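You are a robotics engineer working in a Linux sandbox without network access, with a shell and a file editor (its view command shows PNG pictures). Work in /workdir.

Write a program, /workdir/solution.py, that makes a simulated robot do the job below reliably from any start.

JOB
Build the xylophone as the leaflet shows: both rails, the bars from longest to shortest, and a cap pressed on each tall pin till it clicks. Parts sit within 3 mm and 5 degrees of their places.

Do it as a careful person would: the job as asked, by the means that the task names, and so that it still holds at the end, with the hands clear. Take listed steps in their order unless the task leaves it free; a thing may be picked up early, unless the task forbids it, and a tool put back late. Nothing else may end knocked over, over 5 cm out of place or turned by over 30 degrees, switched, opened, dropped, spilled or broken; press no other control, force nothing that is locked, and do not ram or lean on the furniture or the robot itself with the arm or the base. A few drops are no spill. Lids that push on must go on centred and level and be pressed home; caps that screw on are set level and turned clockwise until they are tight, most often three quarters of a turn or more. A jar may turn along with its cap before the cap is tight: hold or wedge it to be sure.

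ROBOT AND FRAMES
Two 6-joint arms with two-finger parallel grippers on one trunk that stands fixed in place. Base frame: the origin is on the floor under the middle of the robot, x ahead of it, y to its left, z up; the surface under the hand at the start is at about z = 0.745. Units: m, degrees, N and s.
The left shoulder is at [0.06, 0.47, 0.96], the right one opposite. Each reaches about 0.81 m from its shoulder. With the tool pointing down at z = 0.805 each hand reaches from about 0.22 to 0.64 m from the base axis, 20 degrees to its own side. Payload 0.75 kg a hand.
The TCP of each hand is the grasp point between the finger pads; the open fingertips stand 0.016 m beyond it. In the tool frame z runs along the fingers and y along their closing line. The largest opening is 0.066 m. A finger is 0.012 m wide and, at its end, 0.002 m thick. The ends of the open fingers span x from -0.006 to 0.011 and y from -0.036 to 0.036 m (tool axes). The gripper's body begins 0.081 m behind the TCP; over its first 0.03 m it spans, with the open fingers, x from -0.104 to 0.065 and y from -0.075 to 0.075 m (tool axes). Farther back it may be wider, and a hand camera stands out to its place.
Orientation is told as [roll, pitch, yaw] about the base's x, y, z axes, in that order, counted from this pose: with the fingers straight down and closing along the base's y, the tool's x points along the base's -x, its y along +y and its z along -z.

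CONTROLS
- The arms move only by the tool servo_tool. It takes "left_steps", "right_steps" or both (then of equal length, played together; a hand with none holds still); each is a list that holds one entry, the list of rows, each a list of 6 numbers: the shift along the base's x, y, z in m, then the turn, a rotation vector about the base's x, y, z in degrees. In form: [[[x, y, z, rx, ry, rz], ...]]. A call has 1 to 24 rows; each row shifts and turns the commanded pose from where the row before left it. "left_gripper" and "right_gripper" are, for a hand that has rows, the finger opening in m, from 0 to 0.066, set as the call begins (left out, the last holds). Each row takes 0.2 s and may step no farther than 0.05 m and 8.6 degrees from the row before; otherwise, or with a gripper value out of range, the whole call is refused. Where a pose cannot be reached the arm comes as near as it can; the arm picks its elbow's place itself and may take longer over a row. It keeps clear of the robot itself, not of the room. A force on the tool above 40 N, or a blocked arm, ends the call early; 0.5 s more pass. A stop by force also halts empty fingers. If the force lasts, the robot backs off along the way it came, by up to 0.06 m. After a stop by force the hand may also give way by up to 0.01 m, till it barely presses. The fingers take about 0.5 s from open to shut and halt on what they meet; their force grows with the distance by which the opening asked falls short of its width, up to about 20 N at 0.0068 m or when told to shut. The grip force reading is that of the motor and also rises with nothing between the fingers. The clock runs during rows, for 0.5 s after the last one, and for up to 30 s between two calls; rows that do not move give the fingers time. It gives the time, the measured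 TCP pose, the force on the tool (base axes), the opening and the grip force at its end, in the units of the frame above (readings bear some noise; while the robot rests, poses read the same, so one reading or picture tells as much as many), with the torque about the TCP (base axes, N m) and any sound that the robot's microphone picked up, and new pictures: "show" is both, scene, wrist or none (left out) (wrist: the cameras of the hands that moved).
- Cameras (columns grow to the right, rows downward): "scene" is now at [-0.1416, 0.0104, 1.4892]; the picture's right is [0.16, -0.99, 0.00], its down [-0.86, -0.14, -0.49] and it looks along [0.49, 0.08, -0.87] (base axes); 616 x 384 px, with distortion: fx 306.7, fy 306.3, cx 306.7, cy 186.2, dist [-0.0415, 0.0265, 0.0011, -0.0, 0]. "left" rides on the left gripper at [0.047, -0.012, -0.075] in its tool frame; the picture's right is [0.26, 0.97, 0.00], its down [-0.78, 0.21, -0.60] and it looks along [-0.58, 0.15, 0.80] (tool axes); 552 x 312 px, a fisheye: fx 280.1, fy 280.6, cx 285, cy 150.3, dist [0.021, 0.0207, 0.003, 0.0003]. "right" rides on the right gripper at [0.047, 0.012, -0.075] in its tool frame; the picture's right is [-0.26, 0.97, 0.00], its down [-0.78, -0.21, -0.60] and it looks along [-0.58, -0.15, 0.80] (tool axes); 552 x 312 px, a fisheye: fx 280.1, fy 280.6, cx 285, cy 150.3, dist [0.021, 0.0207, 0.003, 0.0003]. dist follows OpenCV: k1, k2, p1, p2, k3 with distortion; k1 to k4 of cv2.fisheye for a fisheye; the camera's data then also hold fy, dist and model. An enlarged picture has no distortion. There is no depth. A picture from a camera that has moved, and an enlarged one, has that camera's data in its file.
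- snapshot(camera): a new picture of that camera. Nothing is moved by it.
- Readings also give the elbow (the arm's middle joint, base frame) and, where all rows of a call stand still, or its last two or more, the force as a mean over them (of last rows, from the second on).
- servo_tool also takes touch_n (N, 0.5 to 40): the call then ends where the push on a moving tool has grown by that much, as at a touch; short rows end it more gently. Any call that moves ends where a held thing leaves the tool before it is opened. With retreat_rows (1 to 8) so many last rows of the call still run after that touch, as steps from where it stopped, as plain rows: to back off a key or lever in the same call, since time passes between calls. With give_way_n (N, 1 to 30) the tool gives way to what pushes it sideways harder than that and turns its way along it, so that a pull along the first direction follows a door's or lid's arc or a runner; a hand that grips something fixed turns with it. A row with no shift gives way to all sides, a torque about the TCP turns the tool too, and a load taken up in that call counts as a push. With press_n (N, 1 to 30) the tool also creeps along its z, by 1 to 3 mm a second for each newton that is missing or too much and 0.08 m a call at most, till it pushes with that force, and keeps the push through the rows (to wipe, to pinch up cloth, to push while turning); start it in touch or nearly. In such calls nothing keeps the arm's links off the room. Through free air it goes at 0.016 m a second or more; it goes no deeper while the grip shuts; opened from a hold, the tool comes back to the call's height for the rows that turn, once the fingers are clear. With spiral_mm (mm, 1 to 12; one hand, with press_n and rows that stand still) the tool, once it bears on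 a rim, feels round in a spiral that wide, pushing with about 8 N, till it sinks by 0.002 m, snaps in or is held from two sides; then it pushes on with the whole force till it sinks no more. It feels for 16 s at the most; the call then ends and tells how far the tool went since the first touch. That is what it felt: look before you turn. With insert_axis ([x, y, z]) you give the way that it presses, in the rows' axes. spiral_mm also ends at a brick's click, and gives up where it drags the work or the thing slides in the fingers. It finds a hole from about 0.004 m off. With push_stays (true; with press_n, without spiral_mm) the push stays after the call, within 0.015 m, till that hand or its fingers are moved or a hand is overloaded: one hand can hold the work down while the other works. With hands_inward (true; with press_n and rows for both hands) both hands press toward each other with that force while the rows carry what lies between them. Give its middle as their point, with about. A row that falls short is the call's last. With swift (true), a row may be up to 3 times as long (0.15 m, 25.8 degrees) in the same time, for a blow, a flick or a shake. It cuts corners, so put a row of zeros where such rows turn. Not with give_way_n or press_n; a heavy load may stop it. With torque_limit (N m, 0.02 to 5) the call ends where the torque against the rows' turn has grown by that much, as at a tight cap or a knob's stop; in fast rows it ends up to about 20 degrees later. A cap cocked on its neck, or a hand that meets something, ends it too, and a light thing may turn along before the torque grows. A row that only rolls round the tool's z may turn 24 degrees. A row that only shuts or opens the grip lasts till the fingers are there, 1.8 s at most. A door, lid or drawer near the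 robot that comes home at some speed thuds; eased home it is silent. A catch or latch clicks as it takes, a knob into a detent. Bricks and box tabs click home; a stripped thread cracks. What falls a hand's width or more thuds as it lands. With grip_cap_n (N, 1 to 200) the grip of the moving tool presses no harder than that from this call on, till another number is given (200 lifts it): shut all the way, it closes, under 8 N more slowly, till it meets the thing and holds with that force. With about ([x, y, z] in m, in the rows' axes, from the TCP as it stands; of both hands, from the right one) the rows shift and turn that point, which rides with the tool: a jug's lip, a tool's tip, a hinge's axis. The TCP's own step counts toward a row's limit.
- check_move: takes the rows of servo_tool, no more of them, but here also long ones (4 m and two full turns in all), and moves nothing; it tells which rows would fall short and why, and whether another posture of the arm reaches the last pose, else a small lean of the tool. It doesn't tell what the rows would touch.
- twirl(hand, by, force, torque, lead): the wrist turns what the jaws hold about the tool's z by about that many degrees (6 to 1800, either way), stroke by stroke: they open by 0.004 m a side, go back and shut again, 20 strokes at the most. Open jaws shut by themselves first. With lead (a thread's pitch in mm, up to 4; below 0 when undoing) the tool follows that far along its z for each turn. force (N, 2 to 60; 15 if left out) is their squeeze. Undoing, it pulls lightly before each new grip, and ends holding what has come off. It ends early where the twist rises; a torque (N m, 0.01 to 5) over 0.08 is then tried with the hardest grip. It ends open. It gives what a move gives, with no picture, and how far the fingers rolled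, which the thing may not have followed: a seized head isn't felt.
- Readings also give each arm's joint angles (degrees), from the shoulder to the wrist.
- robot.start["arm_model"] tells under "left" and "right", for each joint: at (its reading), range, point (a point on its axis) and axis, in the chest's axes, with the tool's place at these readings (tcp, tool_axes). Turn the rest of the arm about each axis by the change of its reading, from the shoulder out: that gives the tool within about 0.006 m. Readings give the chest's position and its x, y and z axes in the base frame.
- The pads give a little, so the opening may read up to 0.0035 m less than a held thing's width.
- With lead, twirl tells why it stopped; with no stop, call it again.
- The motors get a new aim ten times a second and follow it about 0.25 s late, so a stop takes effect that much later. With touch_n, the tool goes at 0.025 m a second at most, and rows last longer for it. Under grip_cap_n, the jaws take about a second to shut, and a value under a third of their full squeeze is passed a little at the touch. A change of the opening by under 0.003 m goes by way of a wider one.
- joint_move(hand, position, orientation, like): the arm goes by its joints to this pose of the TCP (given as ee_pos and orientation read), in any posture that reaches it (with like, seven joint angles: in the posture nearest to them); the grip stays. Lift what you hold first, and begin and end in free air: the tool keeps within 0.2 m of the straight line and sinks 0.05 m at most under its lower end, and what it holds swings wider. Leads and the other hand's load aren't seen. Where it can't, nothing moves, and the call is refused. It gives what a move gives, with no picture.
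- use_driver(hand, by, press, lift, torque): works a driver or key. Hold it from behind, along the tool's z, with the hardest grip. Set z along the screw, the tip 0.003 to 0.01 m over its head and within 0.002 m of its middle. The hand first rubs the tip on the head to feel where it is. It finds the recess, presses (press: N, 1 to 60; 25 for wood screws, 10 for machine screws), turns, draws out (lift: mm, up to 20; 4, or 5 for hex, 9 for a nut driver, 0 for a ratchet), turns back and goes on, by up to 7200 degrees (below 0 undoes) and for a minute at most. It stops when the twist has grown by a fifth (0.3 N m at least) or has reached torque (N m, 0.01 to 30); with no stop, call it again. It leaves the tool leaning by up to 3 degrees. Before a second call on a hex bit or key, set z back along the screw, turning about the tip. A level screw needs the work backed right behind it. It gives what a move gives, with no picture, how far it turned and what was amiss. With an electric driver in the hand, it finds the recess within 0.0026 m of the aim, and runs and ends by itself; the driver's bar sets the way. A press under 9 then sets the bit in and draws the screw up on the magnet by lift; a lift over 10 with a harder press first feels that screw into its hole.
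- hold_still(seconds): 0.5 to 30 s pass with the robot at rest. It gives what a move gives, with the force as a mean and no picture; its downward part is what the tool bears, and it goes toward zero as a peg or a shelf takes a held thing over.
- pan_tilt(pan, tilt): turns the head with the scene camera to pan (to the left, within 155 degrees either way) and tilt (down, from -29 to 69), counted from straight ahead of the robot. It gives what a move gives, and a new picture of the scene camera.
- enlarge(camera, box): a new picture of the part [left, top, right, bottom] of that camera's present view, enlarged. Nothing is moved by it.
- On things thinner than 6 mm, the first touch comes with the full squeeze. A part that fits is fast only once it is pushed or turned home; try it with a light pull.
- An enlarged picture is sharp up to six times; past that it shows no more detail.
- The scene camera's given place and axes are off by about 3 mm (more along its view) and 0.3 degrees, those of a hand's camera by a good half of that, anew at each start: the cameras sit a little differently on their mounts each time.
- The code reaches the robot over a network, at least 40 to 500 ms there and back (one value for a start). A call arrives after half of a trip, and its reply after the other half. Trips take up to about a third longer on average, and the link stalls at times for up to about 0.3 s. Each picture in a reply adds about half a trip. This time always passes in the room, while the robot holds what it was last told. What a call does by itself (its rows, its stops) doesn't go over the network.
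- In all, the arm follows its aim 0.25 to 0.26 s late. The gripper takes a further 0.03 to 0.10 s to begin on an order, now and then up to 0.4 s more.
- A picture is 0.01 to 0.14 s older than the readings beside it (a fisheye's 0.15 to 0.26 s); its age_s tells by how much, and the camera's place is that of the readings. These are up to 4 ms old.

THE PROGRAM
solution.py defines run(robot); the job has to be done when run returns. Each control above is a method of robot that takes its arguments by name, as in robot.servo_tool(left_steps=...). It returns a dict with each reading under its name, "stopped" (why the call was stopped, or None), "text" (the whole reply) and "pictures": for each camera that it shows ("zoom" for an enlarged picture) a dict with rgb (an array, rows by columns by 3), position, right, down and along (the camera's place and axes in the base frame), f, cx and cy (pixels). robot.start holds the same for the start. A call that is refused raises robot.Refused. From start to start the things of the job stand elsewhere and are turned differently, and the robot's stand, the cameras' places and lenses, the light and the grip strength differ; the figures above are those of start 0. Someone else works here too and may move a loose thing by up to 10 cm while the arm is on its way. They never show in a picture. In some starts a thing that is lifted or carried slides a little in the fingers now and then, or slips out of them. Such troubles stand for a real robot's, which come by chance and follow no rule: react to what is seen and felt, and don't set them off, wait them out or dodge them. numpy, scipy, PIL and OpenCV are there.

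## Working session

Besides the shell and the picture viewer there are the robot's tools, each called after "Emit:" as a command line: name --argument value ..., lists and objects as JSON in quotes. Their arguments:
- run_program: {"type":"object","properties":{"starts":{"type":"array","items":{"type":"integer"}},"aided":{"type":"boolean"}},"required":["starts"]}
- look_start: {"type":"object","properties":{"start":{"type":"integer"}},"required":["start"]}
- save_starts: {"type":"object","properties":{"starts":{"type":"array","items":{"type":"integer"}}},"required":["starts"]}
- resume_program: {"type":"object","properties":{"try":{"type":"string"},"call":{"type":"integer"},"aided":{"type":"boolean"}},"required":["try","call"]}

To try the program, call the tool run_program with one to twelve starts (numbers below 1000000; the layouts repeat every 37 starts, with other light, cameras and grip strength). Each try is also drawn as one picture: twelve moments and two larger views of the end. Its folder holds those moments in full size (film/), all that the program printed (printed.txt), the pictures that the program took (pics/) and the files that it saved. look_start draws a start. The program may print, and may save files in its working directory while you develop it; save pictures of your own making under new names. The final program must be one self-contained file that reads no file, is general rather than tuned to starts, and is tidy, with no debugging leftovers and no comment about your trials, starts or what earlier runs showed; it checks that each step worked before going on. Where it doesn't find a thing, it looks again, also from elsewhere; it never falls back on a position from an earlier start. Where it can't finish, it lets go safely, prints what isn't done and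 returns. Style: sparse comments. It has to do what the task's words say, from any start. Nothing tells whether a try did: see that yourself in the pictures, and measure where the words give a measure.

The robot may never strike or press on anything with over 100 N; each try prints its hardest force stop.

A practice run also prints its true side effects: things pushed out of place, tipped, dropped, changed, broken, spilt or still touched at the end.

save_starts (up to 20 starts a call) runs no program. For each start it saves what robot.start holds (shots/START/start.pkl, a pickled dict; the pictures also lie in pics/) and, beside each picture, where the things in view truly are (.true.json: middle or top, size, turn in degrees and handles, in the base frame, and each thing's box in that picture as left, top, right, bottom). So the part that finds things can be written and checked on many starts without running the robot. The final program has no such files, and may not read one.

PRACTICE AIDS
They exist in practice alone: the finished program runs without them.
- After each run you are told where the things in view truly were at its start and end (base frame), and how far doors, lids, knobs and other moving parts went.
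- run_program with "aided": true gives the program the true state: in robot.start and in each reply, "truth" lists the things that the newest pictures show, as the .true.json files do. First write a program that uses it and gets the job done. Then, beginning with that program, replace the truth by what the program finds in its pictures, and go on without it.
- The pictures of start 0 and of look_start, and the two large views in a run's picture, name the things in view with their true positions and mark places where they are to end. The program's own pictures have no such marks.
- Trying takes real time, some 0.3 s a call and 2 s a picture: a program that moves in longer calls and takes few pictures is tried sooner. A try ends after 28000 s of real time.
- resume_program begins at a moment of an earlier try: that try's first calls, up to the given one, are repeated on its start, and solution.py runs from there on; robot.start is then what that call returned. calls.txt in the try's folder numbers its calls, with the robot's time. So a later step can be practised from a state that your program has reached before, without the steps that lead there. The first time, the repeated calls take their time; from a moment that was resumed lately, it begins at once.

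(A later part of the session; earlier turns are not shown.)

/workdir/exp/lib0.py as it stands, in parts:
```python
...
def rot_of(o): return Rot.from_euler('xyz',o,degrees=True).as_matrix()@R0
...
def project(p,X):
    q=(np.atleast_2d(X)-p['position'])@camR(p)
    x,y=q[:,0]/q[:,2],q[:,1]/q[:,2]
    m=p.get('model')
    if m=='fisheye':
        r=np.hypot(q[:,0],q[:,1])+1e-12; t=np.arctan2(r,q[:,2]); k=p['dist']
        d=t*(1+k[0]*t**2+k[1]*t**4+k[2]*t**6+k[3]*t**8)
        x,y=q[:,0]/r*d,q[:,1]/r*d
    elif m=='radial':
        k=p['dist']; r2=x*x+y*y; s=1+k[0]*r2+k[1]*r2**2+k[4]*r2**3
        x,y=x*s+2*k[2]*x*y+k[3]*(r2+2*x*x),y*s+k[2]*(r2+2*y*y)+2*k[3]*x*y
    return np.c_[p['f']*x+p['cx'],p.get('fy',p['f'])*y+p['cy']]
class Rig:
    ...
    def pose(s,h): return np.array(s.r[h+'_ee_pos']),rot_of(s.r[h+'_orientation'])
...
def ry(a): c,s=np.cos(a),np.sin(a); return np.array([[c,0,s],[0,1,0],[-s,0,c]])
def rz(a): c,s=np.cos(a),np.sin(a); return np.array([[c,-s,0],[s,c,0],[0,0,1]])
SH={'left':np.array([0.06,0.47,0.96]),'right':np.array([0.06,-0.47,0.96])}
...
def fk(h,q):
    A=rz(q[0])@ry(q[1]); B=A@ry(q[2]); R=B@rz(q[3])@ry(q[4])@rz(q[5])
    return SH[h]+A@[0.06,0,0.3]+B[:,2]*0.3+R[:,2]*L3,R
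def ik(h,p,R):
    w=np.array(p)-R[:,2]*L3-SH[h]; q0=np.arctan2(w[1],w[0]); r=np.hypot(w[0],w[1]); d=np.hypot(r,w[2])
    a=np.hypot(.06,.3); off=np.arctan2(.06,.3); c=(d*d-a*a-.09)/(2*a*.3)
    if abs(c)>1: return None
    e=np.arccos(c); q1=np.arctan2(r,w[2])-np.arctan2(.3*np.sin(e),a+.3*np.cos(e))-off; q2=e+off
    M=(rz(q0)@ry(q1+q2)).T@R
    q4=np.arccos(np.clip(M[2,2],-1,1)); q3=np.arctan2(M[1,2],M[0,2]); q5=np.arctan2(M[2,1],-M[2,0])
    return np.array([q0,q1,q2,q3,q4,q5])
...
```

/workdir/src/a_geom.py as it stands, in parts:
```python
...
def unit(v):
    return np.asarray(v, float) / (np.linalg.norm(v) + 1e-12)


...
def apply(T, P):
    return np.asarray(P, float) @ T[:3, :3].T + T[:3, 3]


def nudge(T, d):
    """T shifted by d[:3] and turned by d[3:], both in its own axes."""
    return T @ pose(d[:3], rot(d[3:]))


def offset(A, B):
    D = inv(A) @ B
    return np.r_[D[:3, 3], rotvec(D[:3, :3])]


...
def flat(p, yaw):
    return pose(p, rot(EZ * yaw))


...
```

```bash
cd /workdir; cat > src/b_parts.py <<'E'


# ---------------------------------------------------------------- the kit

PITCH = 42.05 * MM
PIN_U = (np.arange(8) - 3.5) * PITCH
HOLE_U = 3 * PITCH
RAIL_L, RAIL_W, RAIL_H = 332 * MM, 18 * MM, 16 * MM
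PAD_TOP = 18 * MM
PIN_TOP = {"maple": 31 * MM, "walnut": 40 * MM}
BASE_H, DOWEL_TOP = 18 * MM, 32 * MM
BAR_L = (176 - 7.4 * np.arange(8)) * MM
BAR_W, BAR_H = 26 * MM, 12 * MM
BAR_HOLE = 0.276 * BAR_L
CAP_R, CAP_H = 7 * MM, 13.5 * MM
SLANT = np.arctan2(BAR_HOLE[0] - BAR_HOLE[7], 7 * 42 * MM)


def ring(x, y, z, r, n=16):
    a = np.arange(n) * 2 * np.pi / n
    return np.c_[x + r * np.cos(a), y + r * np.sin(a), np.full(n, z)]


def block(x, y, z0, z1, lx, ly, cuts=2):
    return np.array([[x + a * lx, y + b * ly, z] for a in np.linspace(-0.5, 0.5, cuts)
                     for b in (-0.5, 0.5) for z in (z0, z1)])


def peg(x, y, z0, z1, r, dome):
    return np.vstack([ring(x, y, z0, r), ring(x, y, z1 - dome, r),
                      ring(x, y, z1 - 0.3 * dome, r - 0.3 * dome), ring(x, y, z1, max(r - dome, 0.1 * r))])


def moved(T, shapes):
    return [(kind, apply(T, V)) for kind, V in shapes]


def rail_place(name):
    """A rail's pose on the base (base axes: x to the far side, y to the wide end)."""
    side = 1 if name == "maple" else -1
    return flat([side * BAR_HOLE.mean(), 0, BASE_H], np.pi / 2 - side * SLANT)


def bar_place(i):
    return pose([0, (3.5 - i) * 42 * MM, BASE_H + PAD_TOP])


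def dowel(name, end):
    return apply(rail_place(name), [end * HOLE_U, 0, 0])


def base_outline():
    corners = [(sx * w, sy * 168 * MM) for sx in (-1, 1) for sy, w in ((1, 61 * MM), (-1, 43.5 * MM))]
    rim = cv2.convexHull(np.vstack([ring(x, y, 0, 12 * MM, 24)[:, :2] for x, y in corners]).astype(np.float32))[:, 0]
    mids = [a + (b - a) * t for a, b in zip(rim, np.roll(rim, 1, 0)) if np.linalg.norm(a - b) > 0.05
            for t in np.linspace(0.1, 0.9, 9)]
    rim = np.vstack([rim, mids])
    return np.vstack([np.c_[rim, np.full(len(rim), z)] for z in (0, BASE_H)])


def base_shapes(bare=("maple", "walnut")):
    pegs = [("dowel", peg(*dowel(n, e), DOWEL_TOP, 4 * MM, 2 * MM)) for n in bare for e in (-1, 1)]
    return [("wood", base_outline())] + pegs


def rail_shapes(name):
    out = [(name, block(0, 0, 0, RAIL_H, RAIL_L, RAIL_W, 12))]
    out += [("hole", ring(e * HOLE_U, 0, RAIL_H, 4.6 * MM)) for e in (-1, 1)]
    out += [("green", block(u, 0, RAIL_H, PAD_TOP, 22 * MM, 14 * MM)) for u in PIN_U]
    return out + [("brass", peg(u, 0, PAD_TOP, PIN_TOP[name], 2.25 * MM, 2 * MM)) for u in PIN_U]


def bar_shapes(i):
    holes = [("hole", ring(e * BAR_HOLE[i], 0, BAR_H, 3.5 * MM)) for e in (-1, 1)]
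    return [("red", block(0, 0, 0, BAR_H, BAR_L[i], BAR_W, 8))] + holes


def cap_shapes():
    return [("black", peg(0, 0, 0, CAP_H, CAP_R, 1.5 * MM))]
E
cat > src/c_vision.py <<'E'


# ---------------------------------------------------------------- vision

class View:
    """An enlarged (pinhole) picture and the pose of its camera."""

    def __init__(self, pic):
        self.rgb = np.asarray(pic["rgb"])[..., :3]
        self.f, self.c = float(pic["f"]), np.array([pic["cx"], pic["cy"]], float)
        u, _, vt = np.linalg.svd(np.array([pic["right"], pic["down"], pic["along"]], float).T)
        self.told = pose(pic["position"], u @ vt)
        self.T = self.told
        self.h, self.w = self.rgb.shape[:2]
        self.img = cv2.GaussianBlur(self.rgb.astype(np.float32), (0, 0), 0.7)
        self.hidden = np.zeros((self.h, self.w), np.uint8)

    def pixels(self, P):
        return P[..., :2] / np.maximum(P[..., 2:], 1e-4) * self.f + self.c

    def project(self, P):
        return self.pixels(apply(inv(self.T), P))

    def ray(self, uv):
        uv = np.asarray(uv, float)
        return np.concatenate([(uv - self.c) / self.f, np.ones(uv.shape[:-1] + (1,))], -1) @ self.T[:3, :3].T

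    def on_plane(self, uv, z):
        d = self.ray(uv)
        return self.T[:3, 3] + d * (z - self.T[2, 3]) / d[..., 2:]

    def inside(self, uv, margin=0):
        return np.all((uv >= margin) & (uv <= np.array([self.w, self.h]) - 1 - margin), -1)

    def sample(self, img, uv, how=cv2.INTER_LINEAR):
        uv = np.asarray(uv, np.float32)
        return cv2.remap(img, uv[..., 0], uv[..., 1], how, borderMode=cv2.BORDER_REPLICATE)

    def paint(self, mask, V, value=1):
        """Fills the outline of a convex body given in the camera's axes."""
        V = V[V[:, 2] > 0.004]
        if len(V) > 2:
            hull = cv2.convexHull(np.clip(self.pixels(V), -2e4, 2e4).astype(np.float32))
            cv2.fillConvexPoly(mask, np.round(hull * 8).astype(np.int32), value, shift=3)
        return mask


def tints(c):
    """Red-green balance, warmth and log brightness of colours."""
    s = c.sum(-1) + 12
    return (c[..., 0] - c[..., 1]) / s, (c[..., 0] - c[..., 2]) / s, np.log(s)


def ramp(x, lo, hi):
    return np.clip((x - lo) / (hi - lo), 0, 1)


def edge_score(kind, a, b):
    """How well colours a (inside) and b (outside) fit the outline of that kind of thing."""
    (rg, warm, lum), (rg2, warm2, lum2) = tints(a), tints(b)
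    if kind == "red":
        return ramp(rg, 0.12, 0.2) * ramp(rg - rg2, 0.03, 0.3) * ramp(rg2, 0.3, 0.2)
    if kind == "green":
        return ramp(-rg, 0.07, 0.14) * ramp(rg2 - rg, 0.04, 0.3)
    if kind == "hole":
        return ramp(lum2 - lum, 0.1, 0.8) * ramp(rg2, -0.02, 0.02)
    if kind == "black":
        return ramp(lum2 - lum, 0.1, 0.9) * ramp(np.abs(rg), 0.14, 0.08)
    if kind == "brass":
        return ramp(warm, 0.14, 0.25) * ramp(warm - warm2, 0.03, 0.35) * ramp(rg, 0.26, 0.2)
    if kind == "dowel":
        return ramp(rg - rg2, 0.008, 0.06) * ramp(warm2, 0.02, 0.06)
    if kind == "walnut":
        return ramp(rg, 0.03, 0.07) * ramp(rg, 0.26, 0.2) * np.maximum(ramp(lum2 - lum, 0.1, 0.9), ramp(rg - rg2, 0.04, 0.16))
    return ramp(warm, 0.04, 0.08) * ramp(warm - warm2, 0.03, 0.16) * ramp(rg, 0.16, 0.12)


def outline(view, C, shapes, cover=(), step=5.0):
    """Points on the visible outlines of shapes posed at C in the camera: (kind, points, normals, width)."""
    out = []
    blocked = view.hidden.copy()
    for V in cover:
        view.paint(blocked, V)
    layer = np.zeros_like(blocked)
    seen = []
    for k, (kind, V) in enumerate(shapes):
        P = apply(C, V)
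        front = P[:, 2] > 0.012
        if front.sum() < 3:
            continue
        uv = view.pixels(P[front])
        if (uv.max(0) < 0).any() or (uv.min(0) > [view.w, view.h]).any():
            continue
        seen.append((k, kind, V[front], P[front], uv))
        view.paint(layer, P, k + 1)
    for k, kind, V, P, uv in seen:
        i = cv2.convexHull(uv.astype(np.float32), returnPoints=False)[:, 0]
        j = np.roll(i, -1)
        d = uv[j] - uv[i]
        length = np.linalg.norm(d, axis=1) + 1e-9
        run = np.r_[0, np.cumsum(length)]
        width = 4 * cv2.contourArea(uv[i].astype(np.float32)) / run[-1]
        s = np.arange(0.5, min(run[-1], 4e4), min(step, run[-1] / 12) * (2 if width > 60 else 1))
        e = np.clip(np.searchsorted(run, s) - 1, 0, len(i) - 1)
        t = (s - run[e]) / length[e]
        za, zb = P[i[e], 2], P[j[e], 2]
        t = (t * za / (t * za + (1 - t) * zb))[:, None]
        X = V[i[e]] * (1 - t) + V[j[e]] * t
        at = view.pixels(apply(C, X))
        n = d[e, ::-1] * [1, -1] / length[e, None]
        n *= np.sign(((at - uv[i].mean(0)) * n).sum(1))[:, None]
        ok = view.inside(at, 3)
        for side in (-1.5, 1.5):
            x, y = np.clip(np.round(at + side * n), 0, [view.w - 1, view.h - 1]).astype(int).T
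            ok &= (blocked[y, x] == 0) & ((layer[y, x] <= k + 1) | (side > 0))
        if ok.any():
            out.append((kind, X[ok], n[ok], width))
    return out


def find_edges(view, C, lines, reach):
    """Looks along each normal for the edge; gives points, normals, pixels and weights."""
    found = []
    for kind in {line[0] for line in lines}:
        X, n = (np.vstack([line[k] for line in lines if line[0] == kind]) for k in (1, 2))
        at = view.pixels(apply(C, X))
        r = int(np.ceil(reach))
        s = np.arange(-r - 3, r + 4)
        colours = view.sample(view.img, at[:, None] + s[:, None] * n[:, None])
        score = edge_score(kind, colours[:, 1:-5], colours[:, 5:-1])
        jump = np.linalg.norm(colours[:, 2:-4] - colours[:, 4:-2], axis=2)
        score = score * (0.6 + 0.4 * jump / (jump.max(1, keepdims=True) + 1e-6))
        best = (score * (1 - 0.4 * (s[3:-3] / (r + 1)) ** 2)).argmax(1)
        rows = np.arange(len(X))
        near = colours[rows[:, None], best[:, None] + np.arange(7)]
        span = near[:, 0] - near[:, -1]
        part = ((near - near[:, -1:]) * span[:, None]).sum(2) / ((span ** 2).sum(1, keepdims=True) + 1e-6)
        fine = np.clip(np.clip(part, 0, 1).sum(1) - 3.5, -1.5, 1.5)
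        uv = at + (s[3:-3][best] + fine)[:, None] * n
        x, y = np.clip(np.round(uv), 0, [view.w - 1, view.h - 1]).astype(int).T
        weight = ramp(score[rows, best], 0.08, 0.4) * (view.hidden[y, x] == 0) * view.inside(uv, 2)
        found.append((X, n, uv, weight))
    return [np.concatenate(column) for column in zip(*found)]


class Fit:
    def __init__(self, C, info, share, count, rms):
        self.C, self.info, self.share, self.count, self.rms = C, info, share, count, rms

    def good(self, share=0.5, count=25):
        return self.share >= share and self.count >= count


def fit_pose(view, C, shapes, sigma, reach=(10, 5, 3, 2), cover=(), prior=None):
    """Pose in the camera that lays the shapes' outlines on the picture's edges, held to a prior by sigma."""
    prior = C if prior is None else prior
    hold = np.diag(1 / np.asarray(sigma, float) ** 2)
    result = Fit(C, np.zeros((6, 6)), 0.0, 0, 9.0)
    for r in reach:
        lines = outline(view, C, shapes, cover)
        if not lines:
            return result
        X, n, uv, weight = find_edges(view, C, lines, r)
        for scale in (max(0.5 * r, 0.8), max(0.3 * r, 0.7), max(0.2 * r, 0.6), max(0.2 * r, 0.6)):
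            P = apply(C, X)
            miss = ((view.pixels(P) - uv) * n).sum(1)
            g = np.c_[n, -(n * P[:, :2]).sum(1) / P[:, 2]] * (view.f / P[:, 2:]) @ C[:3, :3]
            J = np.c_[g, np.cross(X, g)]
            w = weight / (1 + (miss / scale) ** 2) ** 2 / 4.0
            info = J.T @ (J * w[:, None])
            C = nudge(C, -np.linalg.solve(info + hold, J.T @ (w * miss) + hold @ offset(prior, C)))
        hit = (np.abs(miss) < 1.3) & (weight > 0.2)
        result = Fit(C, info, hit.mean(), int(hit.sum()), float(np.sqrt(np.mean(miss[hit] ** 2))) if hit.any() else 9.0)
    return result


def colour_masks(img):
    rg, warm, lum = tints(img)
    return {"red": ramp(rg, 0.17, 0.23), "green": ramp(-rg, 0.09, 0.15),
            "wood": ramp(warm, 0.05, 0.09) * ramp(rg, 0.17, 0.13)}


def aim(view, C, shapes, angle, spins=(0,), cover=()):
    """Coarse search: the turn of the camera, up to angle, that best lays the shapes on like colours."""
    k = 3
    size = (view.w // k, view.h // k)
    blocked = view.hidden.copy()
    for V in cover:
        view.paint(blocked, V)
    free = cv2.resize((blocked == 0).astype(np.float32), size, interpolation=cv2.INTER_AREA)
    masks = colour_masks(cv2.resize(view.img, size, interpolation=cv2.INTER_AREA))
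    pad = int(np.tan(angle) * view.f / k) + 1
    best = (-np.inf, C)
    for spin in spins:
        D = pose(R=rot(EZ * spin)) @ C
        total = 0
        for kind, gain in (("red", 1.0), ("green", 2.0), ("wood", 0.25)):
            drawn = np.zeros((view.h, view.w), np.uint8)
            for other, V in shapes:
                view.paint(drawn, apply(D, V), int(other == kind or (kind == "wood" and other in ("maple", "walnut", "dowel"))))
            if drawn.any():
                drawn = cv2.resize(drawn.astype(np.float32), size, interpolation=cv2.INTER_AREA)
                drawn = drawn - 0.8 * cv2.blur(drawn, (15, 15))
                seen = np.pad(((masks[kind] - 0.3) * free).astype(np.float32), pad)
                total = total + gain * cv2.matchTemplate(seen, drawn, cv2.TM_CCORR)
        if np.ndim(total):
            y, x = np.unravel_index(total.argmax(), total.shape)
            if total[y, x] > best[0]:
                middle = np.array([view.w, view.h]) / 2
                a, b = (unit(np.r_[(m - view.c) / view.f, 1]) for m in (middle, middle + k * (np.array([x, y]) - pad)))
                best = (total[y, x], pose(R=rot(np.cross(a, b))) @ D)
    return best[1]
E
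cat > exp/dev.py <<'E'
import sys,pickle,glob
sys.path.insert(0,'/workdir/exp')
import lib0
src=''.join(open(f).read() for f in sorted(glob.glob('/workdir/src/[a-y]_*.py')))
open('/tmp/all.py','w').write(src)
exec(compile(src,'/tmp/all.py','exec'))
np.set_printoptions(precision=2,suppress=True,linewidth=200)
def draw(view,C,shapes,im=None,col=(255,0,255),sc=1,cover=()):
    if im is None: im=cv2.resize(view.rgb,None,fx=sc,fy=sc,interpolation=cv2.INTER_CUBIC)
    for kind,X,n,w in outline(view,C,shapes,cover,step=3):
        for u in view.pixels(apply(C,X)):
            x,y=np.round((u+0.5)*sc-0.5).astype(int)
            if 0<=y<im.shape[0] and 0<=x<im.shape[1]: im[y,x]=col
    return im
def grid(ims,cols,f='/tmp/m.png'):
    h=max(i.shape[0] for i in ims);w=max(i.shape[1] for i in ims)
    M=np.zeros((h*((len(ims)+cols-1)//cols),w*cols,3),np.uint8)
    for k,i in enumerate(ims): M[k//cols*h:k//cols*h+i.shape[0],k%cols*w:k%cols*w+i.shape[1]]=i
    cv2.imwrite(f,M[...,::-1])
E
cat > exp/cal1.py <<'E'
exec(open('/workdir/exp/dev.py').read())
import time
L=pickle.load(open('runs/010_start0/log.pkl','rb'))
S=moved(flat([.535,-.02,.756],0),base_shapes())+moved(flat([.418,-.02,.756],np.pi/2),rail_shapes('maple'))+moved(flat([.365,-.02,.756],np.pi/2),rail_shapes('walnut'))
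for i,x,y in((1,.481,.276),(2,.538,.273),(3,.424,.269),(7,.481,-.294)): S+=moved(flat([x,y,.756],np.pi/2),bar_shapes(i))
O=pose([.45,0,.77]); S=moved(inv(O),S)
ims=[];out=[]
for k,(t,r) in enumerate(L):
    if t in('calz','walkz','zoom'):
        v=View(r['pictures']['zoom']); t0=time.time()
        if t!='zoom':
            lum=v.img.sum(2); rg,wm,_=tints(v.img)
            d=((lum<190)&(np.abs(rg)<.08)&(rg>-0.025)).astype(np.uint8); d=cv2.morphologyEx(d,cv2.MORPH_OPEN,np.ones((15,15),np.uint8)); v.hidden=cv2.dilate(d,np.ones((9,9),np.uint8))
        C0=inv(v.T)@O
        C=aim(v,C0,S,8*DEG,np.arange(-6,7,2)*DEG) if t!='zoom' else C0
        F=fit_pose(v,C,S,[.02]*3+[.2]*3,(12,10,8,5,3,2,2))
        e=offset(v.T,O@inv(F.C))
        print(k,t,'share %.2f n %d rms %.2f'%(F.share,F.count,F.rms),e[:3]*1000,e[3:]/DEG,'%.1fs'%(time.time()-t0))
        ims.append(draw(v,F.C,S)); out.append((k,t,v,F))
pickle.dump([(k,t,v.told,v.hidden,F.C,F.share) for k,t,v,F in out],open('/tmp/cal1.pkl','wb'))
grid([ims[i] for i in (0,2,14,20,34,45)],3)
E
python3 exp/cal1.py
```

```text
2 zoom share 0.79 n 634 rms 0.61 [-0.76  9.46 -0.56] [ 0.52 -0.15  0.14] 0.3s
3 zoom share 0.76 n 597 rms 0.58 [-7.26 12.75 -0.09] [ 0.72  0.25 -0.08] 0.3s
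6 calz share 0.79 n 540 rms 0.52 [ 4.02  2.99 -2.53] [ 1.31 -1.63  2.53] 0.6s
8 calz share 0.85 n 472 rms 0.57 [ 3.53  3.94 -1.84] [ 1.96 -1.27  2.17] 0.5s
10 calz share 0.91 n 630 rms 0.57 [ 3.52  3.14 -1.06] [ 1.98 -0.86  2.81] 0.6s
12 calz share 0.91 n 594 rms 0.53 [ 4.49  2.27 -0.05] [ 1.78 -1.68  1.93] 0.6s
14 calz share 0.86 n 572 rms 0.52 [5.02 4.42 0.48] [ 1.76 -1.13  2.46] 0.6s
16 calz share 0.85 n 586 rms 0.55 [ 1.74  2.82 -1.27] [ 1.61 -0.8   2.14] 0.6s
18 calz share 0.84 n 493 rms 0.60 [ 4.85  3.48 -0.82] [ 1.94 -1.57  1.91] 0.6s
20 calz share 0.87 n 549 rms 0.56 [ 1.51  2.54 -0.89] [ 2.07 -0.52  2.54] 0.6s
22 calz share 0.89 n 655 rms 0.54 [ 3.09  4.07 -0.7 ] [ 1.47 -1.08  1.65] 0.7s
24 calz share 0.85 n 529 rms 0.58 [ 3.85  5.09 -0.79] [ 2.31 -1.41  2.  ] 0.6s
26 calz share 0.83 n 525 rms 0.61 [ 4.74  3.9  -1.49] [ 1.68 -0.92  2.47] 0.6s
30 calz share 0.87 n 535 rms 0.48 [ 0.43 -3.99 -2.03] [-0.87 -0.17  3.01] 0.6s
32 calz share 0.90 n 606 rms 0.48 [ 0.14 -6.06  0.02] [-1.61 -0.26  2.89] 0.6s
34 calz share 0.89 n 618 rms 0.48 [-0.89 -5.44  0.39] [-1.35 -0.17  2.88] 0.6s
36 calz share 0.87 n 569 rms 0.52 [ 0.39 -5.7  -1.89] [-0.64  0.23  2.81] 0.6s
38 calz share 0.89 n 680 rms 0.52 [-1.33 -4.23 -0.07] [-0.72 -0.08  3.16] 0.6s
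45 walkz share 0.79 n 426 rms 0.41 [ 7.16  0.08 -0.57] [ 0.72 -1.82  2.37] 0.5s
50 walkz share 0.78 n 421 rms 0.43 [ 6.49  0.52 -0.65] [ 0.74 -1.77  2.42] 0.5s
55 walkz share 0.78 n 412 rms 0.45 [6.16 0.25 0.24] [ 0.67 -2.    2.5 ] 0.5s
60 walkz share 0.79 n 436 rms 0.43 [ 6.19  1.1  -0.42] [ 0.72 -1.9   2.43] 0.5s
65 walkz share 0.77 n 429 rms 0.53 [ 5.68  3.79 -1.88] [ 1.73 -1.63  2.51] 0.5s
70 walkz share 0.77 n 429 rms 0.57 [ 6.24  4.5  -1.31] [ 2.03 -1.89  2.5 ] 0.5s
75 walkz share 0.82 n 449 rms 0.59 [ 8.91  4.05 -0.85] [ 1.94 -2.53  2.47] 0.5s
80 walkz share 0.73 n 414 rms 0.50 [ 6.8   5.07 -1.45] [ 1.95 -1.98  2.53] 0.5s
85 walkz share 0.73 n 412 rms 0.51 [ 6.17  4.   -1.66] [ 1.83 -1.65  2.5 ] 0.5s
90 walkz share 0.78 n 438 rms 0.45 [ 6.52  0.65 -0.53] [ 0.93 -1.76  2.51] 0.5s
95 walkz share 0.78 n 435 rms 0.43 [ 6.41  1.13 -0.56] [ 0.91 -1.83  2.42] 0.5s
100 walkz share 0.78 n 433 rms 0.41 [ 6.23  0.42 -0.52] [ 0.8  -1.78  2.41] 0.5s
105 walkz share 0.80 n 433 rms 0.44 [ 5.89 -0.09 -0.44] [ 0.74 -1.83  2.38] 0.5s
110 walkz share 0.78 n 416 rms 0.53 [ 9.01  2.43 -0.68] [ 1.43 -2.76  2.37] 0.5s
116 calz share 0.80 n 443 rms 0.49 [ 2.93 -2.53  2.77] [-0.21 -0.16  2.76] 0.6s
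118 calz share 0.83 n 628 rms 0.54 [ 1.8  -1.61  4.23] [ 0.83 -0.77  2.05] 0.6s
120 calz share 0.88 n 439 rms 0.57 [ 0.41 -6.09  4.05] [-0.46  0.29  2.8 ] 0.5s
122 calz share 0.83 n 574 rms 0.54 [ 1.43 -3.19  5.19] [ 0.66 -0.61  2.65] 0.6s
124 calz share 0.83 n 604 rms 0.56 [ 3.78 -1.34  6.28] [ 0.64 -0.34  2.94] 0.6s
126 calz share 0.85 n 594 rms 0.55 [ 3.2  -5.12  3.97] [-0.29 -0.45  2.46] 0.6s
128 calz share 0.81 n 626 rms 0.54 [ 1.47 -2.35  3.89] [ 0.69 -0.82  2.12] 0.6s
130 calz share 0.85 n 462 rms 0.48 [-0.99 -6.63  3.96] [-0.44  0.1   2.97] 0.6s
132 calz share 0.88 n 688 rms 0.53 [ 1.79 -1.3   4.63] [ 1.09 -1.07  2.31] 0.6s
134 calz share 0.79 n 565 rms 0.50 [ 1.27 -4.23  5.45] [ 0.12 -0.28  2.89] 0.6s
136 calz share 0.80 n 515 rms 0.57 [ 3.26 -0.51  5.53] [ 0.63 -0.36  2.54] 0.6s
140 calz share 0.79 n 622 rms 0.53 [-0.38 -3.25  3.05] [ 0.39 -2.18  1.63] 0.7s
142 calz share 0.76 n 540 rms 0.57 [-0.11 -2.26  6.21] [-0.46 -1.98  1.  ] 0.5s
144 calz share 0.73 n 651 rms 0.62 [-0.57 -2.28  4.96] [ 0.25 -2.12  1.77] 0.7s
146 calz share 0.77 n 433 rms 0.60 [-0.86 -3.11  5.75] [ 0.22 -1.55  0.8 ] 0.6s
148 calz share 0.82 n 500 rms 0.54 [ 0.72 -2.2   7.04] [-1.05 -2.    1.26] 0.5s
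```

View /tmp/m.png

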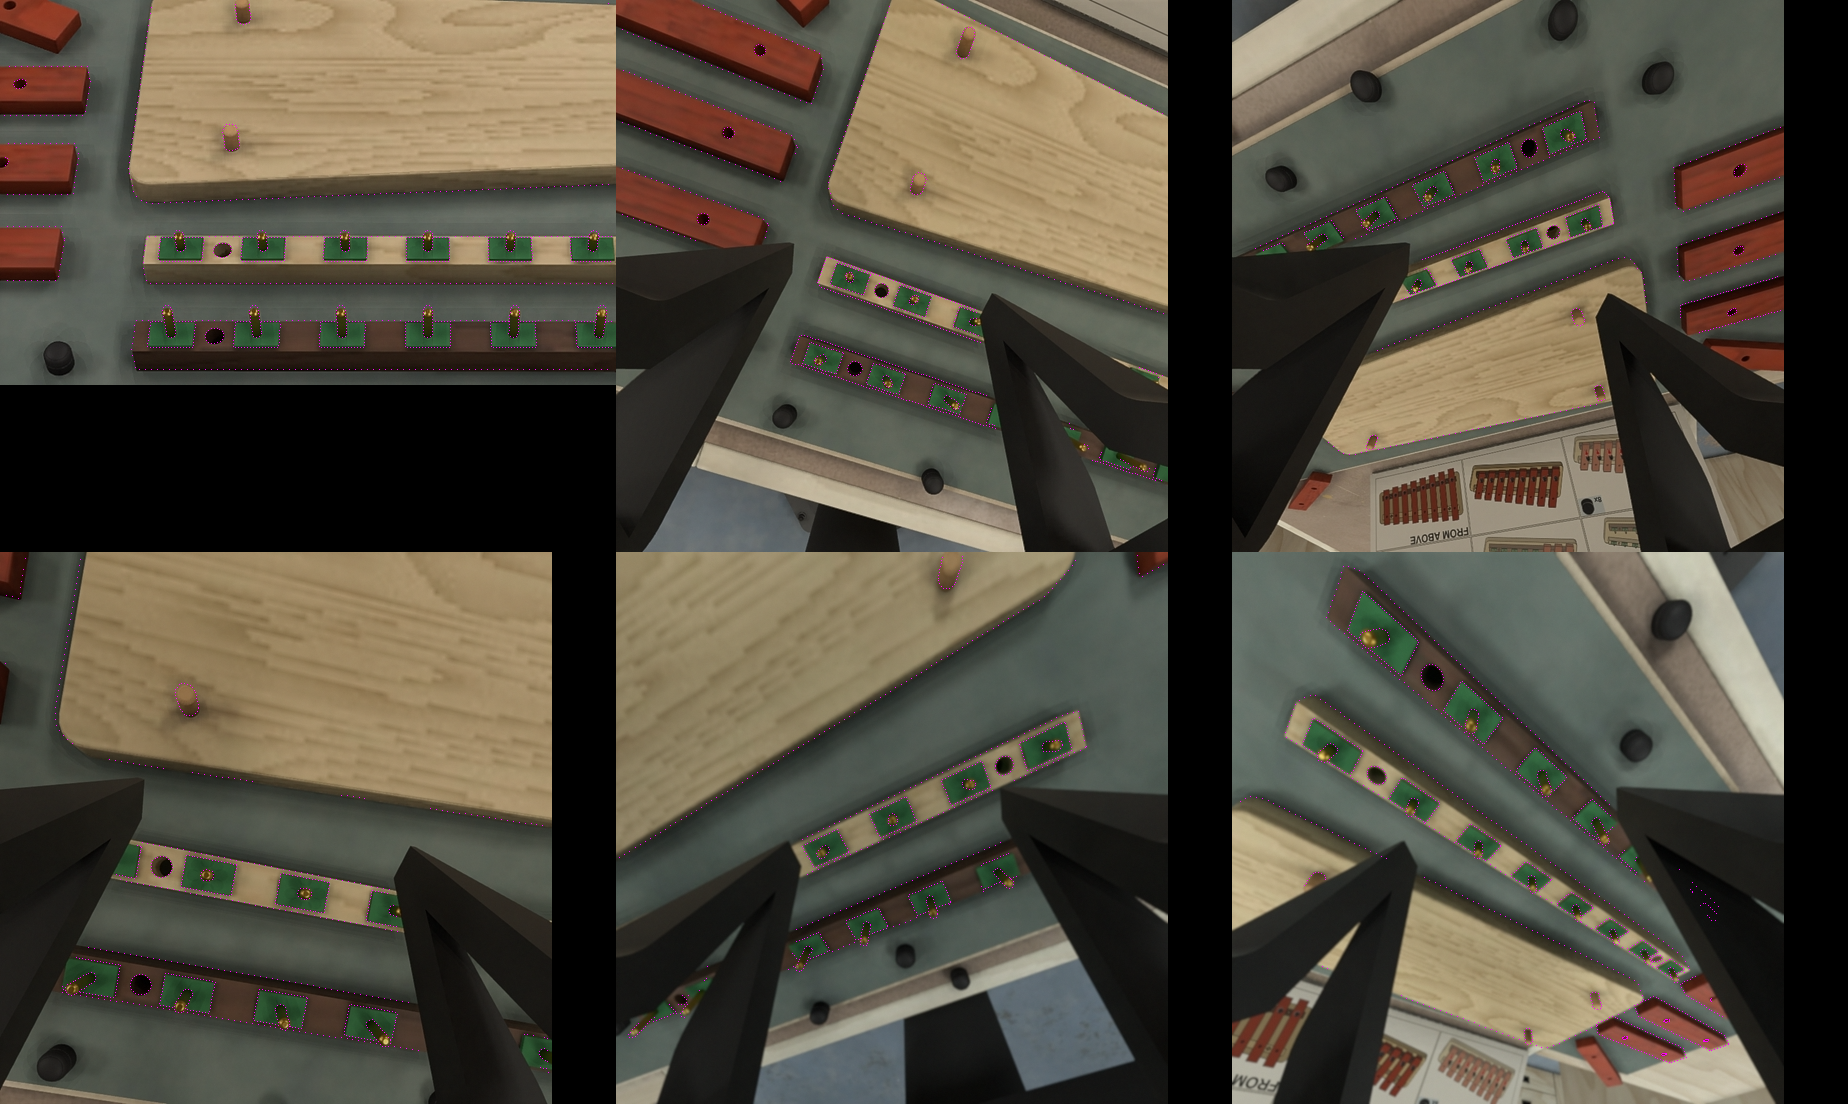

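```bash
cd /workdir; cat > exp/cal2.py <<'E'
exec(open('/workdir/exp/dev.py').read())
L=pickle.load(open('runs/010_start0/log.pkl','rb')); D=pickle.load(open('/tmp/cal1.pkl','rb'))
G=dict(rh=16,pt=18,pl=22,pw=14,hr=4.6,pr=2.25,p1=31,p2=40,pd=2,pitch=42.05,rl=332,rw=18,bh=18,bw1=61,bw2=43.5,bl=168,cr=12,bb=0,dx1=47.5,dx2=35.3,dy=126,dr=4,dt=32,dd=2,
 barh=.276*100,bhr=3.5,bart=12,barw=26,mx=418,wx=365,by=-20,b1=0,b2=0,b3=0,b7=0,cx=0,cy=0,fs=0)
names=list(G); O=pose([.45,0,.77])
def shapes(g):
    g={k:v*MM for k,v in zip(names,g)}; S=[]
    c=[(sx*w,sy*g['bl']) for sx in(-1,1) for sy,w in((1,g['bw1']),(-1,g['bw2']))]
    rim=cv2.convexHull(np.vstack([ring(x,y,0,g['cr'],48)[:,:2] for x,y in c]).astype(np.float32))[:,0].astype(float)
    mids=[a+(b-a)*t for a,b in zip(rim,np.roll(rim,1,0)) if np.linalg.norm(a-b)>0.05 for t in np.linspace(.1,.9,9)]
    rim=np.vstack([rim,mids])
    B=[('wood',np.vstack([np.c_[rim,np.full(len(rim),z)] for z in(g['bb'],g['bh'])]))]
    B+=[('dowel',peg(sx*w,sy*g['dy'],g['bh'],g['dt'],g['dr'],g['dd'])) for sx in(-1,1) for sy,w in((1,g['dx1']),(-1,g['dx2']))]
    S+=moved(flat([.535,g['by'],.756],0),B)
    for n,x,top in(('maple',g['mx'],g['p1']),('walnut',g['wx'],g['p2'])):
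        U=(np.arange(8)-3.5)*g['pitch']
        R=[(n,block(0,0,0,g['rh'],g['rl'],g['rw'],12))]+[('hole',ring(e*3*g['pitch'],0,g['rh'],g['hr'])) for e in(-1,1)]+[('green',block(u,0,g['rh'],g['pt'],g['pl'],g['pw'])) for u in U]+[('brass',peg(u,0,g['pt'],top,g['pr'],g['pd'])) for u in U]
        S+=moved(flat([x,-.02,.756],np.pi/2),R)
    for i,x,y in((1,.481,.276),(2,.538,.273),(3,.424,.269),(7,.481,-.294)):
        S+=moved(flat([x,y+g['b%d'%i],.756],np.pi/2),[('red',block(0,0,0,g['bart'],BAR_L[i],g['barw'],8))]+[('hole',ring(e*BAR_L[i]*g['barh']*10,0,g['bart'],g['bhr'])) for e in(-1,1)])
    return moved(inv(O),S)
V=[]
for k,t,told,hid,C,sh in D:
    if t=='walkz' and k%4: continue
    v=View(L[k][1]['pictures']['zoom']); v.hidden=hid; V.append([v,C,v.c.copy(),v.f,t])
g=np.array(list(G.values()),float); g0=g.copy()
def setk(e,g): e[0].c=e[2]+g[-3:-1]*(e[4]!='zoom'); e[0].f=e[3]*(1+g[-1]*1e-3*(e[4]!='zoom'))
def res(v,C,S,obs):
    out=[]
    for j,uv,w in obs:
        P=apply(C,S[j][1]); p=v.pixels(P[P[:,2]>0.012]); h=p[cv2.convexHull(p.astype(np.float32),returnPoints=False)[:,0]]
        d=np.roll(h,-1,0)-h; l=np.linalg.norm(d,axis=1); n=d[:,::-1]*[1,-1]/(l[:,None]+1e-9); n*=np.sign(((h-h.mean(0))*n).sum(1))[:,None]
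        out.append((uv@n[l>.05].T-(h*n).sum(1)[l>.05]).max(1))
    return np.concatenate(out)
for it in range(5):
    S=shapes(g); SS=[shapes(g+0.05*np.eye(len(g))[i]) for i in range(len(g))]
    H=np.eye(len(g))/4.; b=-(g-g0)/4; allr=[]; back=[]
    for e in V:
        v,C=e[:2]; setk(e,g); obs=[]
        for j in range(len(S)):
            ln=outline(v,C,[S[j]],[apply(C,s[1]) for s in S[j+1:] if s[0] in('brass','dowel') and S[j][0]!='brass' and np.abs(s[1].mean(0)-S[j][1].mean(0)).max()<(.01 if S[j][0]=='green' else .2)])
            if ln:
                X,n,uv,w=find_edges(v,C,ln,[5,4,3,2,2][it])
                if (w>.2).any(): obs.append((j,uv[w>.2],w[w>.2]))
        r=res(v,C,S,obs); w=np.concatenate([o[2] for o in obs])/(1+(r/[2,1.5,1,.8,.8][it])**2)
        Jc=np.array([(res(v,nudge(C,1e-4*np.eye(6)[i]),S,obs)-r)/1e-4 for i in range(6)]).T
        Jg=[]
        for i in range(len(g)):
            setk(e,g+0.05*np.eye(len(g))[i]); Jg.append((res(v,C,SS[i],obs)-r)/.05)
        setk(e,g); Jg=np.array(Jg).T
        A=np.linalg.inv(Jc.T@(Jc*w[:,None])); Bm=Jc.T@(Jg*w[:,None]); bc=-Jc.T@(w*r)
        H+=Jg.T@(Jg*w[:,None])-Bm.T@A@Bm; b+=-Jg.T@(w*r)-Bm.T@A@bc; back.append((A,Bm,bc)); allr.append(r)
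    i=names.index('pitch'); H[i,i]+=1e7
    d=np.linalg.solve(H,b); g+=d
    for e,(A,Bm,bc) in zip(V,back): e[1]=nudge(e[1],A@(bc-Bm@d))
    print(it,np.median(np.abs(np.concatenate(allr))))
print({k:round(float(x),2) for k,x in zip(names,g)})
E
time python3 exp/cal2.py
```

```text
0 0.41544228531887484
1 0.283533811526155
2 0.2693146467084375
3 0.26278698433911174
4 0.25670254229723355
{'rh': 18.01, 'pt': 19.57, 'pl': 21.84, 'pw': 13.47, 'hr': 4.45, 'pr': 2.17, 'p1': 29.77, 'p2': 38.46, 'pd': -0.0, 'pitch': 42.05, 'rl': 331.59, 'rw': 18.05, 'bh': 17.77, 'bw1': 61.86, 'bw2': 44.14, 'bl': 168.84, 'cr': 10.63, 'bb': 1.26, 'dx1': 47.73, 'dx2': 35.41, 'dy': 125.91, 'dr': 4.11, 'dt': 31.96, 'dd': 1.74, 'barh': 27.84, 'bhr': 3.54, 'bart': 11.7, 'barw': 25.49, 'mx': 417.82, 'wx': 364.98, 'by': -20.08, 'b1': 0.76, 'b2': 0.14, 'b3': 0.3, 'b7': -0.53, 'cx': 0.4, 'cy': 0.21, 'fs': -0.5}
real	1m32.421s
user	1m47.072s
sys	0m0.407s
```

```bash
cd /workdir; python3 - <<'E'
import re
s=open('src/b_parts.py').read()
s=s.replace("332 * MM, 18 * MM, 16 * MM","331.6 * MM, 18 * MM, 18 * MM").replace("PAD_TOP = 18 * MM","PAD_TOP = 20 * MM").replace("0.276 * BAR_L","0.277 * BAR_L")
s=s.replace("(sx * w, sy * 168 * MM) for sx in (-1, 1) for sy, w in ((1, 61 * MM), (-1, 43.5 * MM))","(sx * w, sy * 168.8 * MM) for sx in (-1, 1) for sy, w in ((1, 61.9 * MM), (-1, 44.1 * MM))").replace("ring(x, y, 0, 12 * MM, 24)","ring(x, y, 0, 10.7 * MM, 32)").replace("for z in (0, BASE_H)])","for z in (1.2 * MM, BASE_H - 0.2 * MM)])")
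s=s.replace("4 * MM, 2 * MM)) for n in bare","4.1 * MM, 1.8 * MM)) for n in bare").replace("RAIL_H, 4.6 * MM","RAIL_H, 4.5 * MM").replace("RAIL_H, PAD_TOP, 22 * MM, 14 * MM","RAIL_H, PAD_TOP - 0.4 * MM, 21.8 * MM, 13.5 * MM")
s=s.replace("PIN_TOP[name], 2.25 * MM, 2 * MM","PIN_TOP[name] - 0.7 * MM, 2.2 * MM, 1.2 * MM").replace("BAR_H, 3.5 * MM)","BAR_H - 0.2 * MM, 3.5 * MM)").replace("block(0, 0, 0, BAR_H, BAR_L[i], BAR_W, 8)","block(0, 0, 0, BAR_H - 0.25 * MM, BAR_L[i] - 0.4 * MM, BAR_W - 0.5 * MM, 8)")
open('src/b_parts.py','w').write(s)
s=open('exp/cal1.py').read()
s=s.replace("(k,t,v.told,v.hidden,F.C,F.share)","(k,t,v.told,v.hidden,F.C,F.info)").replace("        print(k,t,","        if t=='walkz' or t=='zoom': print(k,t,").replace("((1,.481,.276),(2,.538,.273),(3,.424,.269),(7,.481,-.294))","((1,.481,.2765),(2,.538,.273),(3,.424,.2692),(7,.481,-.2944))")
open('exp/cal1.py','w').write(s)
E
python3 exp/cal1.py
cat > exp/cal3.py <<'E'
exec(open('/workdir/exp/dev.py').read())
from scipy.optimize import least_squares
from lib0 import fk,ik,rot_of,SH,rz,ry
L=pickle.load(open('runs/010_start0/log.pkl','rb')); D=pickle.load(open('/tmp/cal1.pkl','rb')); O=pose([.45,0,.77])
def torques(h,q):
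    A=rz(q[0])@ry(q[1]); B=A@ry(q[2]); Cc=B@rz(q[3]); R=Cc@ry(q[4])@rz(q[5])
    e=A@[.06,0,.3]; w=e+B[:,2]*.3
    ms=[(0.8,e*.7,1),(0.7,e+B[:,2]*.17,2),(0.9,w+R[:,2]*.09-R[:,0]*.01,5)]
    J=[(EZ,0*e),(A[:,1],0*e),(A[:,1],e),(B[:,2],w),(Cc[:,1],w),(R[:,2],w)]
    return np.array([sum(a@np.cross(c-p,[0,0,-9.81*m]) for m,c,l in ms if l>=i) for i,(a,p) in enumerate(J)])
for h in('left','right'):
    M=[]
    for k,t,told,hid,C,info in D:
        if t=='zoom' or L[k-1][1]['hand']!=h: continue
        r=L[k-1][1]; T=pose(r[h+'_ee_pos'],rot_of(r[h+'_orientation'])); M.append([t,told,T,C,info,r['qcmd']])
    HE=[inv(m[2])@m[1] for m in M]; he=pose(np.median([x[:3,3] for x in HE],0),Rotation.from_matrix([x[:3,:3] for x in HE]).mean().as_matrix()); print(h,he[:3,3]*1000,np.round(he[:3,:3].T,4).tolist())
    for m in M:
        T=m[1]@inv(he); m.append(ik(h,T[:3,3],T[:3,:3])); m.append(torques(h,m[6]))
    tau=np.array([m[7] for m in M]); e=np.array([m[5]-m[6] for m in M])/DEG
    print('cmd-read vs tau'); 
    for j in range(6):
        c=np.linalg.lstsq(np.c_[tau[:,j],np.ones(len(e))],e[:,j],rcond=None)[0]; print(j,c,'sd',np.std(e[:,j]-c[0]*tau[:,j]).round(2),'tau',tau[:,j].min().round(2),tau[:,j].max().round(2))
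    for mode in range(3):
        def errs(x):
            return np.array([offset(pose(*fk(h,m[6]+x[:6]+x[12:18]*m[7]*(mode>0)+(mode>1)*x[18:24]*np.tanh(m[7]/.05)))@nudge(he,x[6:12]),O@inv(m[3])) for m in M])
        f=lambda x:np.r_[(errs(x)/[.5e-3,.5e-3,.5e-3,.003,.003,.003]).ravel(),x/np.r_[[.04]*6,[.002]*3,[.003]*3,[.05]*6,[.02]*6]]
        x=least_squares(f,np.zeros(24),loss='soft_l1').x; E=errs(x)*np.r_[[1000]*3,[1/DEG]*3]
        print('mode',mode,'off',x[:6]/DEG,'he',x[6:9]*1000,x[9:12]/DEG,'\n   comp',x[12:18]/DEG,'bl',x[18:]/DEG,'\n   rms',E.std(0))
    print(E)
E
python3 exp/cal3.py
```

```text
2 zoom share 0.94 n 750 rms 0.46 [-3.99 -2.19 -1.18] [-0.13  0.05  0.01] 0.3s
3 zoom share 0.91 n 712 rms 0.49 [-4.86 -1.42 -0.86] [-0.09  0.1   0.05] 0.3s
45 walkz share 0.93 n 499 rms 0.44 [ 6.45  1.87 -2.14] [ 1.27 -1.58  2.36] 0.5s
50 walkz share 0.92 n 504 rms 0.45 [ 5.59  2.08 -2.16] [ 1.22 -1.48  2.39] 0.5s
55 walkz share 0.94 n 484 rms 0.45 [ 5.37  2.01 -1.31] [ 1.2  -1.75  2.5 ] 0.5s
60 walkz share 0.93 n 507 rms 0.44 [ 5.4   2.65 -2.08] [ 1.19 -1.67  2.41] 0.5s
65 walkz share 0.93 n 517 rms 0.45 [ 5.92  1.97 -2.77] [ 1.18 -1.7   2.4 ] 0.5s
70 walkz share 0.95 n 512 rms 0.44 [ 5.61  2.02 -2.15] [ 1.28 -1.68  2.4 ] 0.5s
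75 walkz share 0.94 n 505 rms 0.46 [ 5.88  1.95 -2.41] [ 1.3  -1.57  2.38] 0.5s
80 walkz share 0.94 n 526 rms 0.48 [ 5.89  2.7  -2.27] [ 1.21 -1.68  2.42] 0.5s
85 walkz share 0.95 n 524 rms 0.50 [ 6.12  2.24 -2.47] [ 1.26 -1.63  2.42] 0.5s
90 walkz share 0.94 n 519 rms 0.50 [ 5.84  1.64 -2.34] [ 1.27 -1.54  2.46] 0.5s
95 walkz share 0.94 n 518 rms 0.49 [ 5.9   2.12 -2.24] [ 1.23 -1.67  2.37] 0.5s
100 walkz share 0.94 n 514 rms 0.46 [ 5.56  1.86 -2.18] [ 1.25 -1.58  2.37] 0.5s
105 walkz share 0.93 n 498 rms 0.46 [ 5.15  1.74 -2.13] [ 1.29 -1.59  2.38] 0.5s
110 walkz share 0.95 n 497 rms 0.45 [ 5.38  1.84 -1.81] [ 1.28 -1.65  2.38] 0.5s
left [ 47.83 -12.57 -76.7 ] [[0.2556, 0.9668, -0.0012], [-0.7754, 0.2043, -0.5975], [-0.5774, 0.1537, 0.8018]]
cmd-read vs tau
0 [ 0.   -0.12] sd 0.32 tau 0.0 0.0
1 [-0.55  3.79] sd 0.8 tau 7.48 9.11
2 [-3.58 13.85] sd 0.8 tau 3.38 3.86
3 [-1.86  1.17] sd 0.41 tau -0.35 0.06
4 [10.52 -2.9 ] sd 0.77 tau -0.08 0.25
5 [213.06  -0.98] sd 0.59 tau -0.01 -0.0
mode 0 off [-0.61  0.13 -0.07  1.7   0.05  1.32] he [ 0.55 -1.44 -1.1 ] [-0.09 -0.12 -0.08] 
   comp [0. 0. 0. 0. 0. 0.] bl [0. 0. 0. 0. 0. 0.] 
   rms [0.71 0.65 0.64 0.21 0.18 0.19]
mode 1 off [-0.62 -0.33  0.55  1.71  0.05  1.31] he [ 0.6  -1.57 -1.01] [-0.1  -0.12 -0.08] 
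   comp [ 0.    0.05 -0.17  0.03  0.09 -0.31] bl [0. 0. 0. 0. 0. 0.] 
   rms [0.71 0.64 0.63 0.21 0.18 0.19]
mode 2 off [-0.63 -0.33  0.4   1.69  0.09  1.27] he [ 0.7  -1.72 -0.67] [-0.08 -0.1  -0.06] 
   comp [-0.    0.06 -0.15  0.71 -0.73 -0.22] bl [ 0.   -0.08  0.1  -0.18  0.09 -0.88] 
   rms [0.71 0.63 0.64 0.2  0.2  0.17]
[[-0.93 -0.66 -0.66 -0.37 -0.52 -0.07]
 [-1.75 -0.08 -0.87  0.11  0.15 -0.38]
 [ 0.45 -0.53 -0.07  0.04  0.    0.44]
 [-0.22  1.36 -0.15  0.29  0.29  0.09]
 [ 2.1   1.23  1.47 -0.26 -0.02  0.33]
 [-0.25 -1.51 -0.56 -0.47 -0.11  0.11]
 [ 1.24  0.5  -0.27 -0.16  0.05 -0.03]
 [ 0.   -0.7  -0.72 -0.14  0.08  0.23]
 [-0.08 -0.43  0.82 -0.5  -0.25 -0.53]
 [ 0.31  1.33 -0.03  0.29 -0.05  0.06]
 [ 0.93 -0.08 -0.21 -0.18 -0.01 -0.06]
 [ 0.69  0.39 -1.46 -0.15  0.46 -0.18]
 [-0.33 -0.65  0.37 -0.31 -0.11  0.09]
 [-1.36 -0.1   0.78 -0.    0.05  0.  ]
 [ 0.27 -0.76 -1.5   0.36  0.56 -0.17]
 [-0.5   0.43  0.24 -0.15  0.22  0.03]
 [ 0.7  -0.06  0.23  0.09  0.01 -0.1 ]
 [-0.14  0.19  0.24  0.03  0.11 -0.06]
 [-0.3   0.12  1.12  0.01 -0.18  0.07]
 [-0.29  0.73  0.3   0.   -0.08  0.01]
 [ 0.14 -0.01 -0.45  0.01 -0.11 -0.  ]
 [-0.06  0.    0.17  0.08 -0.11  0.02]
 [ 0.19 -0.08 -0.1   0.11  0.01 -0.01]
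 [ 0.15  0.68 -0.06  0.04 -0.08  0.02]
 [ 0.34  0.23 -0.23  0.08 -0.01 -0.02]
 [ 0.08 -0.35 -0.05  0.08  0.08  0.03]
 [ 0.15  0.13  0.04  0.04 -0.05 -0.05]
 [-0.17 -0.1   0.17  0.06  0.02 -0.05]
 [-0.51 -0.23  0.28  0.08 -0.02 -0.02]
 [-0.23 -0.16  0.6   0.06 -0.09  0.01]]
right [ 47.13  12.45 -75.84] [[-0.2566, 0.9665, -0.0007], [-0.7758, -0.2064, -0.5962], [-0.5764, -0.1525, 0.8028]]
cmd-read vs tau
0 [0.  0.2] sd 0.31 tau 0.0 0.0
1 [ 0.62 -5.55] sd 0.58 tau 7.13 8.48
2 [-5.33 19.75] sd 0.81 tau 3.39 3.84
3 [-2.62 -0.73] sd 0.74 tau -0.04 0.31
4 [ 3.27 -1.98] sd 1.25 tau -0.12 0.19
5 [276.01   0.7 ] sd 0.55 tau -0.0 0.0
mode 0 off [-0.34  0.56 -0.63 -0.15  1.03  2.05] he [-0.8   0.14  2.85] [-0.04  0.02  0.03] 
   comp [0. 0. 0. 0. 0. 0.] bl [0. 0. 0. 0. 0. 0.] 
   rms [0.66 0.66 0.73 0.19 0.19 0.27]
mode 1 off [-0.34  1.1  -2.25 -0.18  0.99  2.04] he [-0.63  0.18  2.91] [-0.03  0.05  0.05] 
   comp [-0.   -0.07  0.45  0.2   0.36  0.35] bl [0. 0. 0. 0. 0. 0.] 
   rms [0.56 0.63 0.71 0.18 0.2  0.27]
mode 2 off [-0.36  0.88 -1.59 -0.13  0.95  1.97] he [-0.66  0.32  2.48] [-0.    0.01  0.03] 
   comp [ 0.   -0.06  0.36  1.13 -2.38  0.26] bl [ 0.    0.21 -0.34 -0.27  0.36  1.24] 
   rms [0.54 0.7  0.65 0.16 0.21 0.22]
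[[ 0.78  0.67 -1.61 -0.26 -0.04  0.14]
 [ 0.02 -0.08 -0.03  0.05  0.21 -0.3 ]
 [-0.12  1.62  0.06  0.38  0.13  0.03]
 [-0.6  -1.51  0.58 -0.2   0.03  0.16]
 [ 0.9  -0.46  0.55 -0.03 -0.15  0.42]
 [ 0.13  0.4  -1.43  0.26 -0.17 -0.08]
 [-0.46  0.49  0.33  0.04  0.09 -0.27]
 [-1.29 -0.49 -0.3  -0.06  0.02  0.29]
 [ 0.05 -0.37  0.08  0.05  0.08 -0.09]
 [-0.67 -0.1   0.21  0.1  -0.11  0.22]
 [ 0.41  0.53 -0.08 -0.06 -0.1  -0.02]
 [-0.1   0.45 -1.07 -0.02 -0.33  0.07]
 [-0.11 -0.11 -0.2   0.04  0.28 -0.17]
 [ 0.57 -0.16  0.19 -0.2  -0.44  0.08]
 [-0.01 -0.93  0.34  0.09  0.42 -0.47]
 [ 0.15  0.13  0.28 -0.1   0.03 -0.06]]
```

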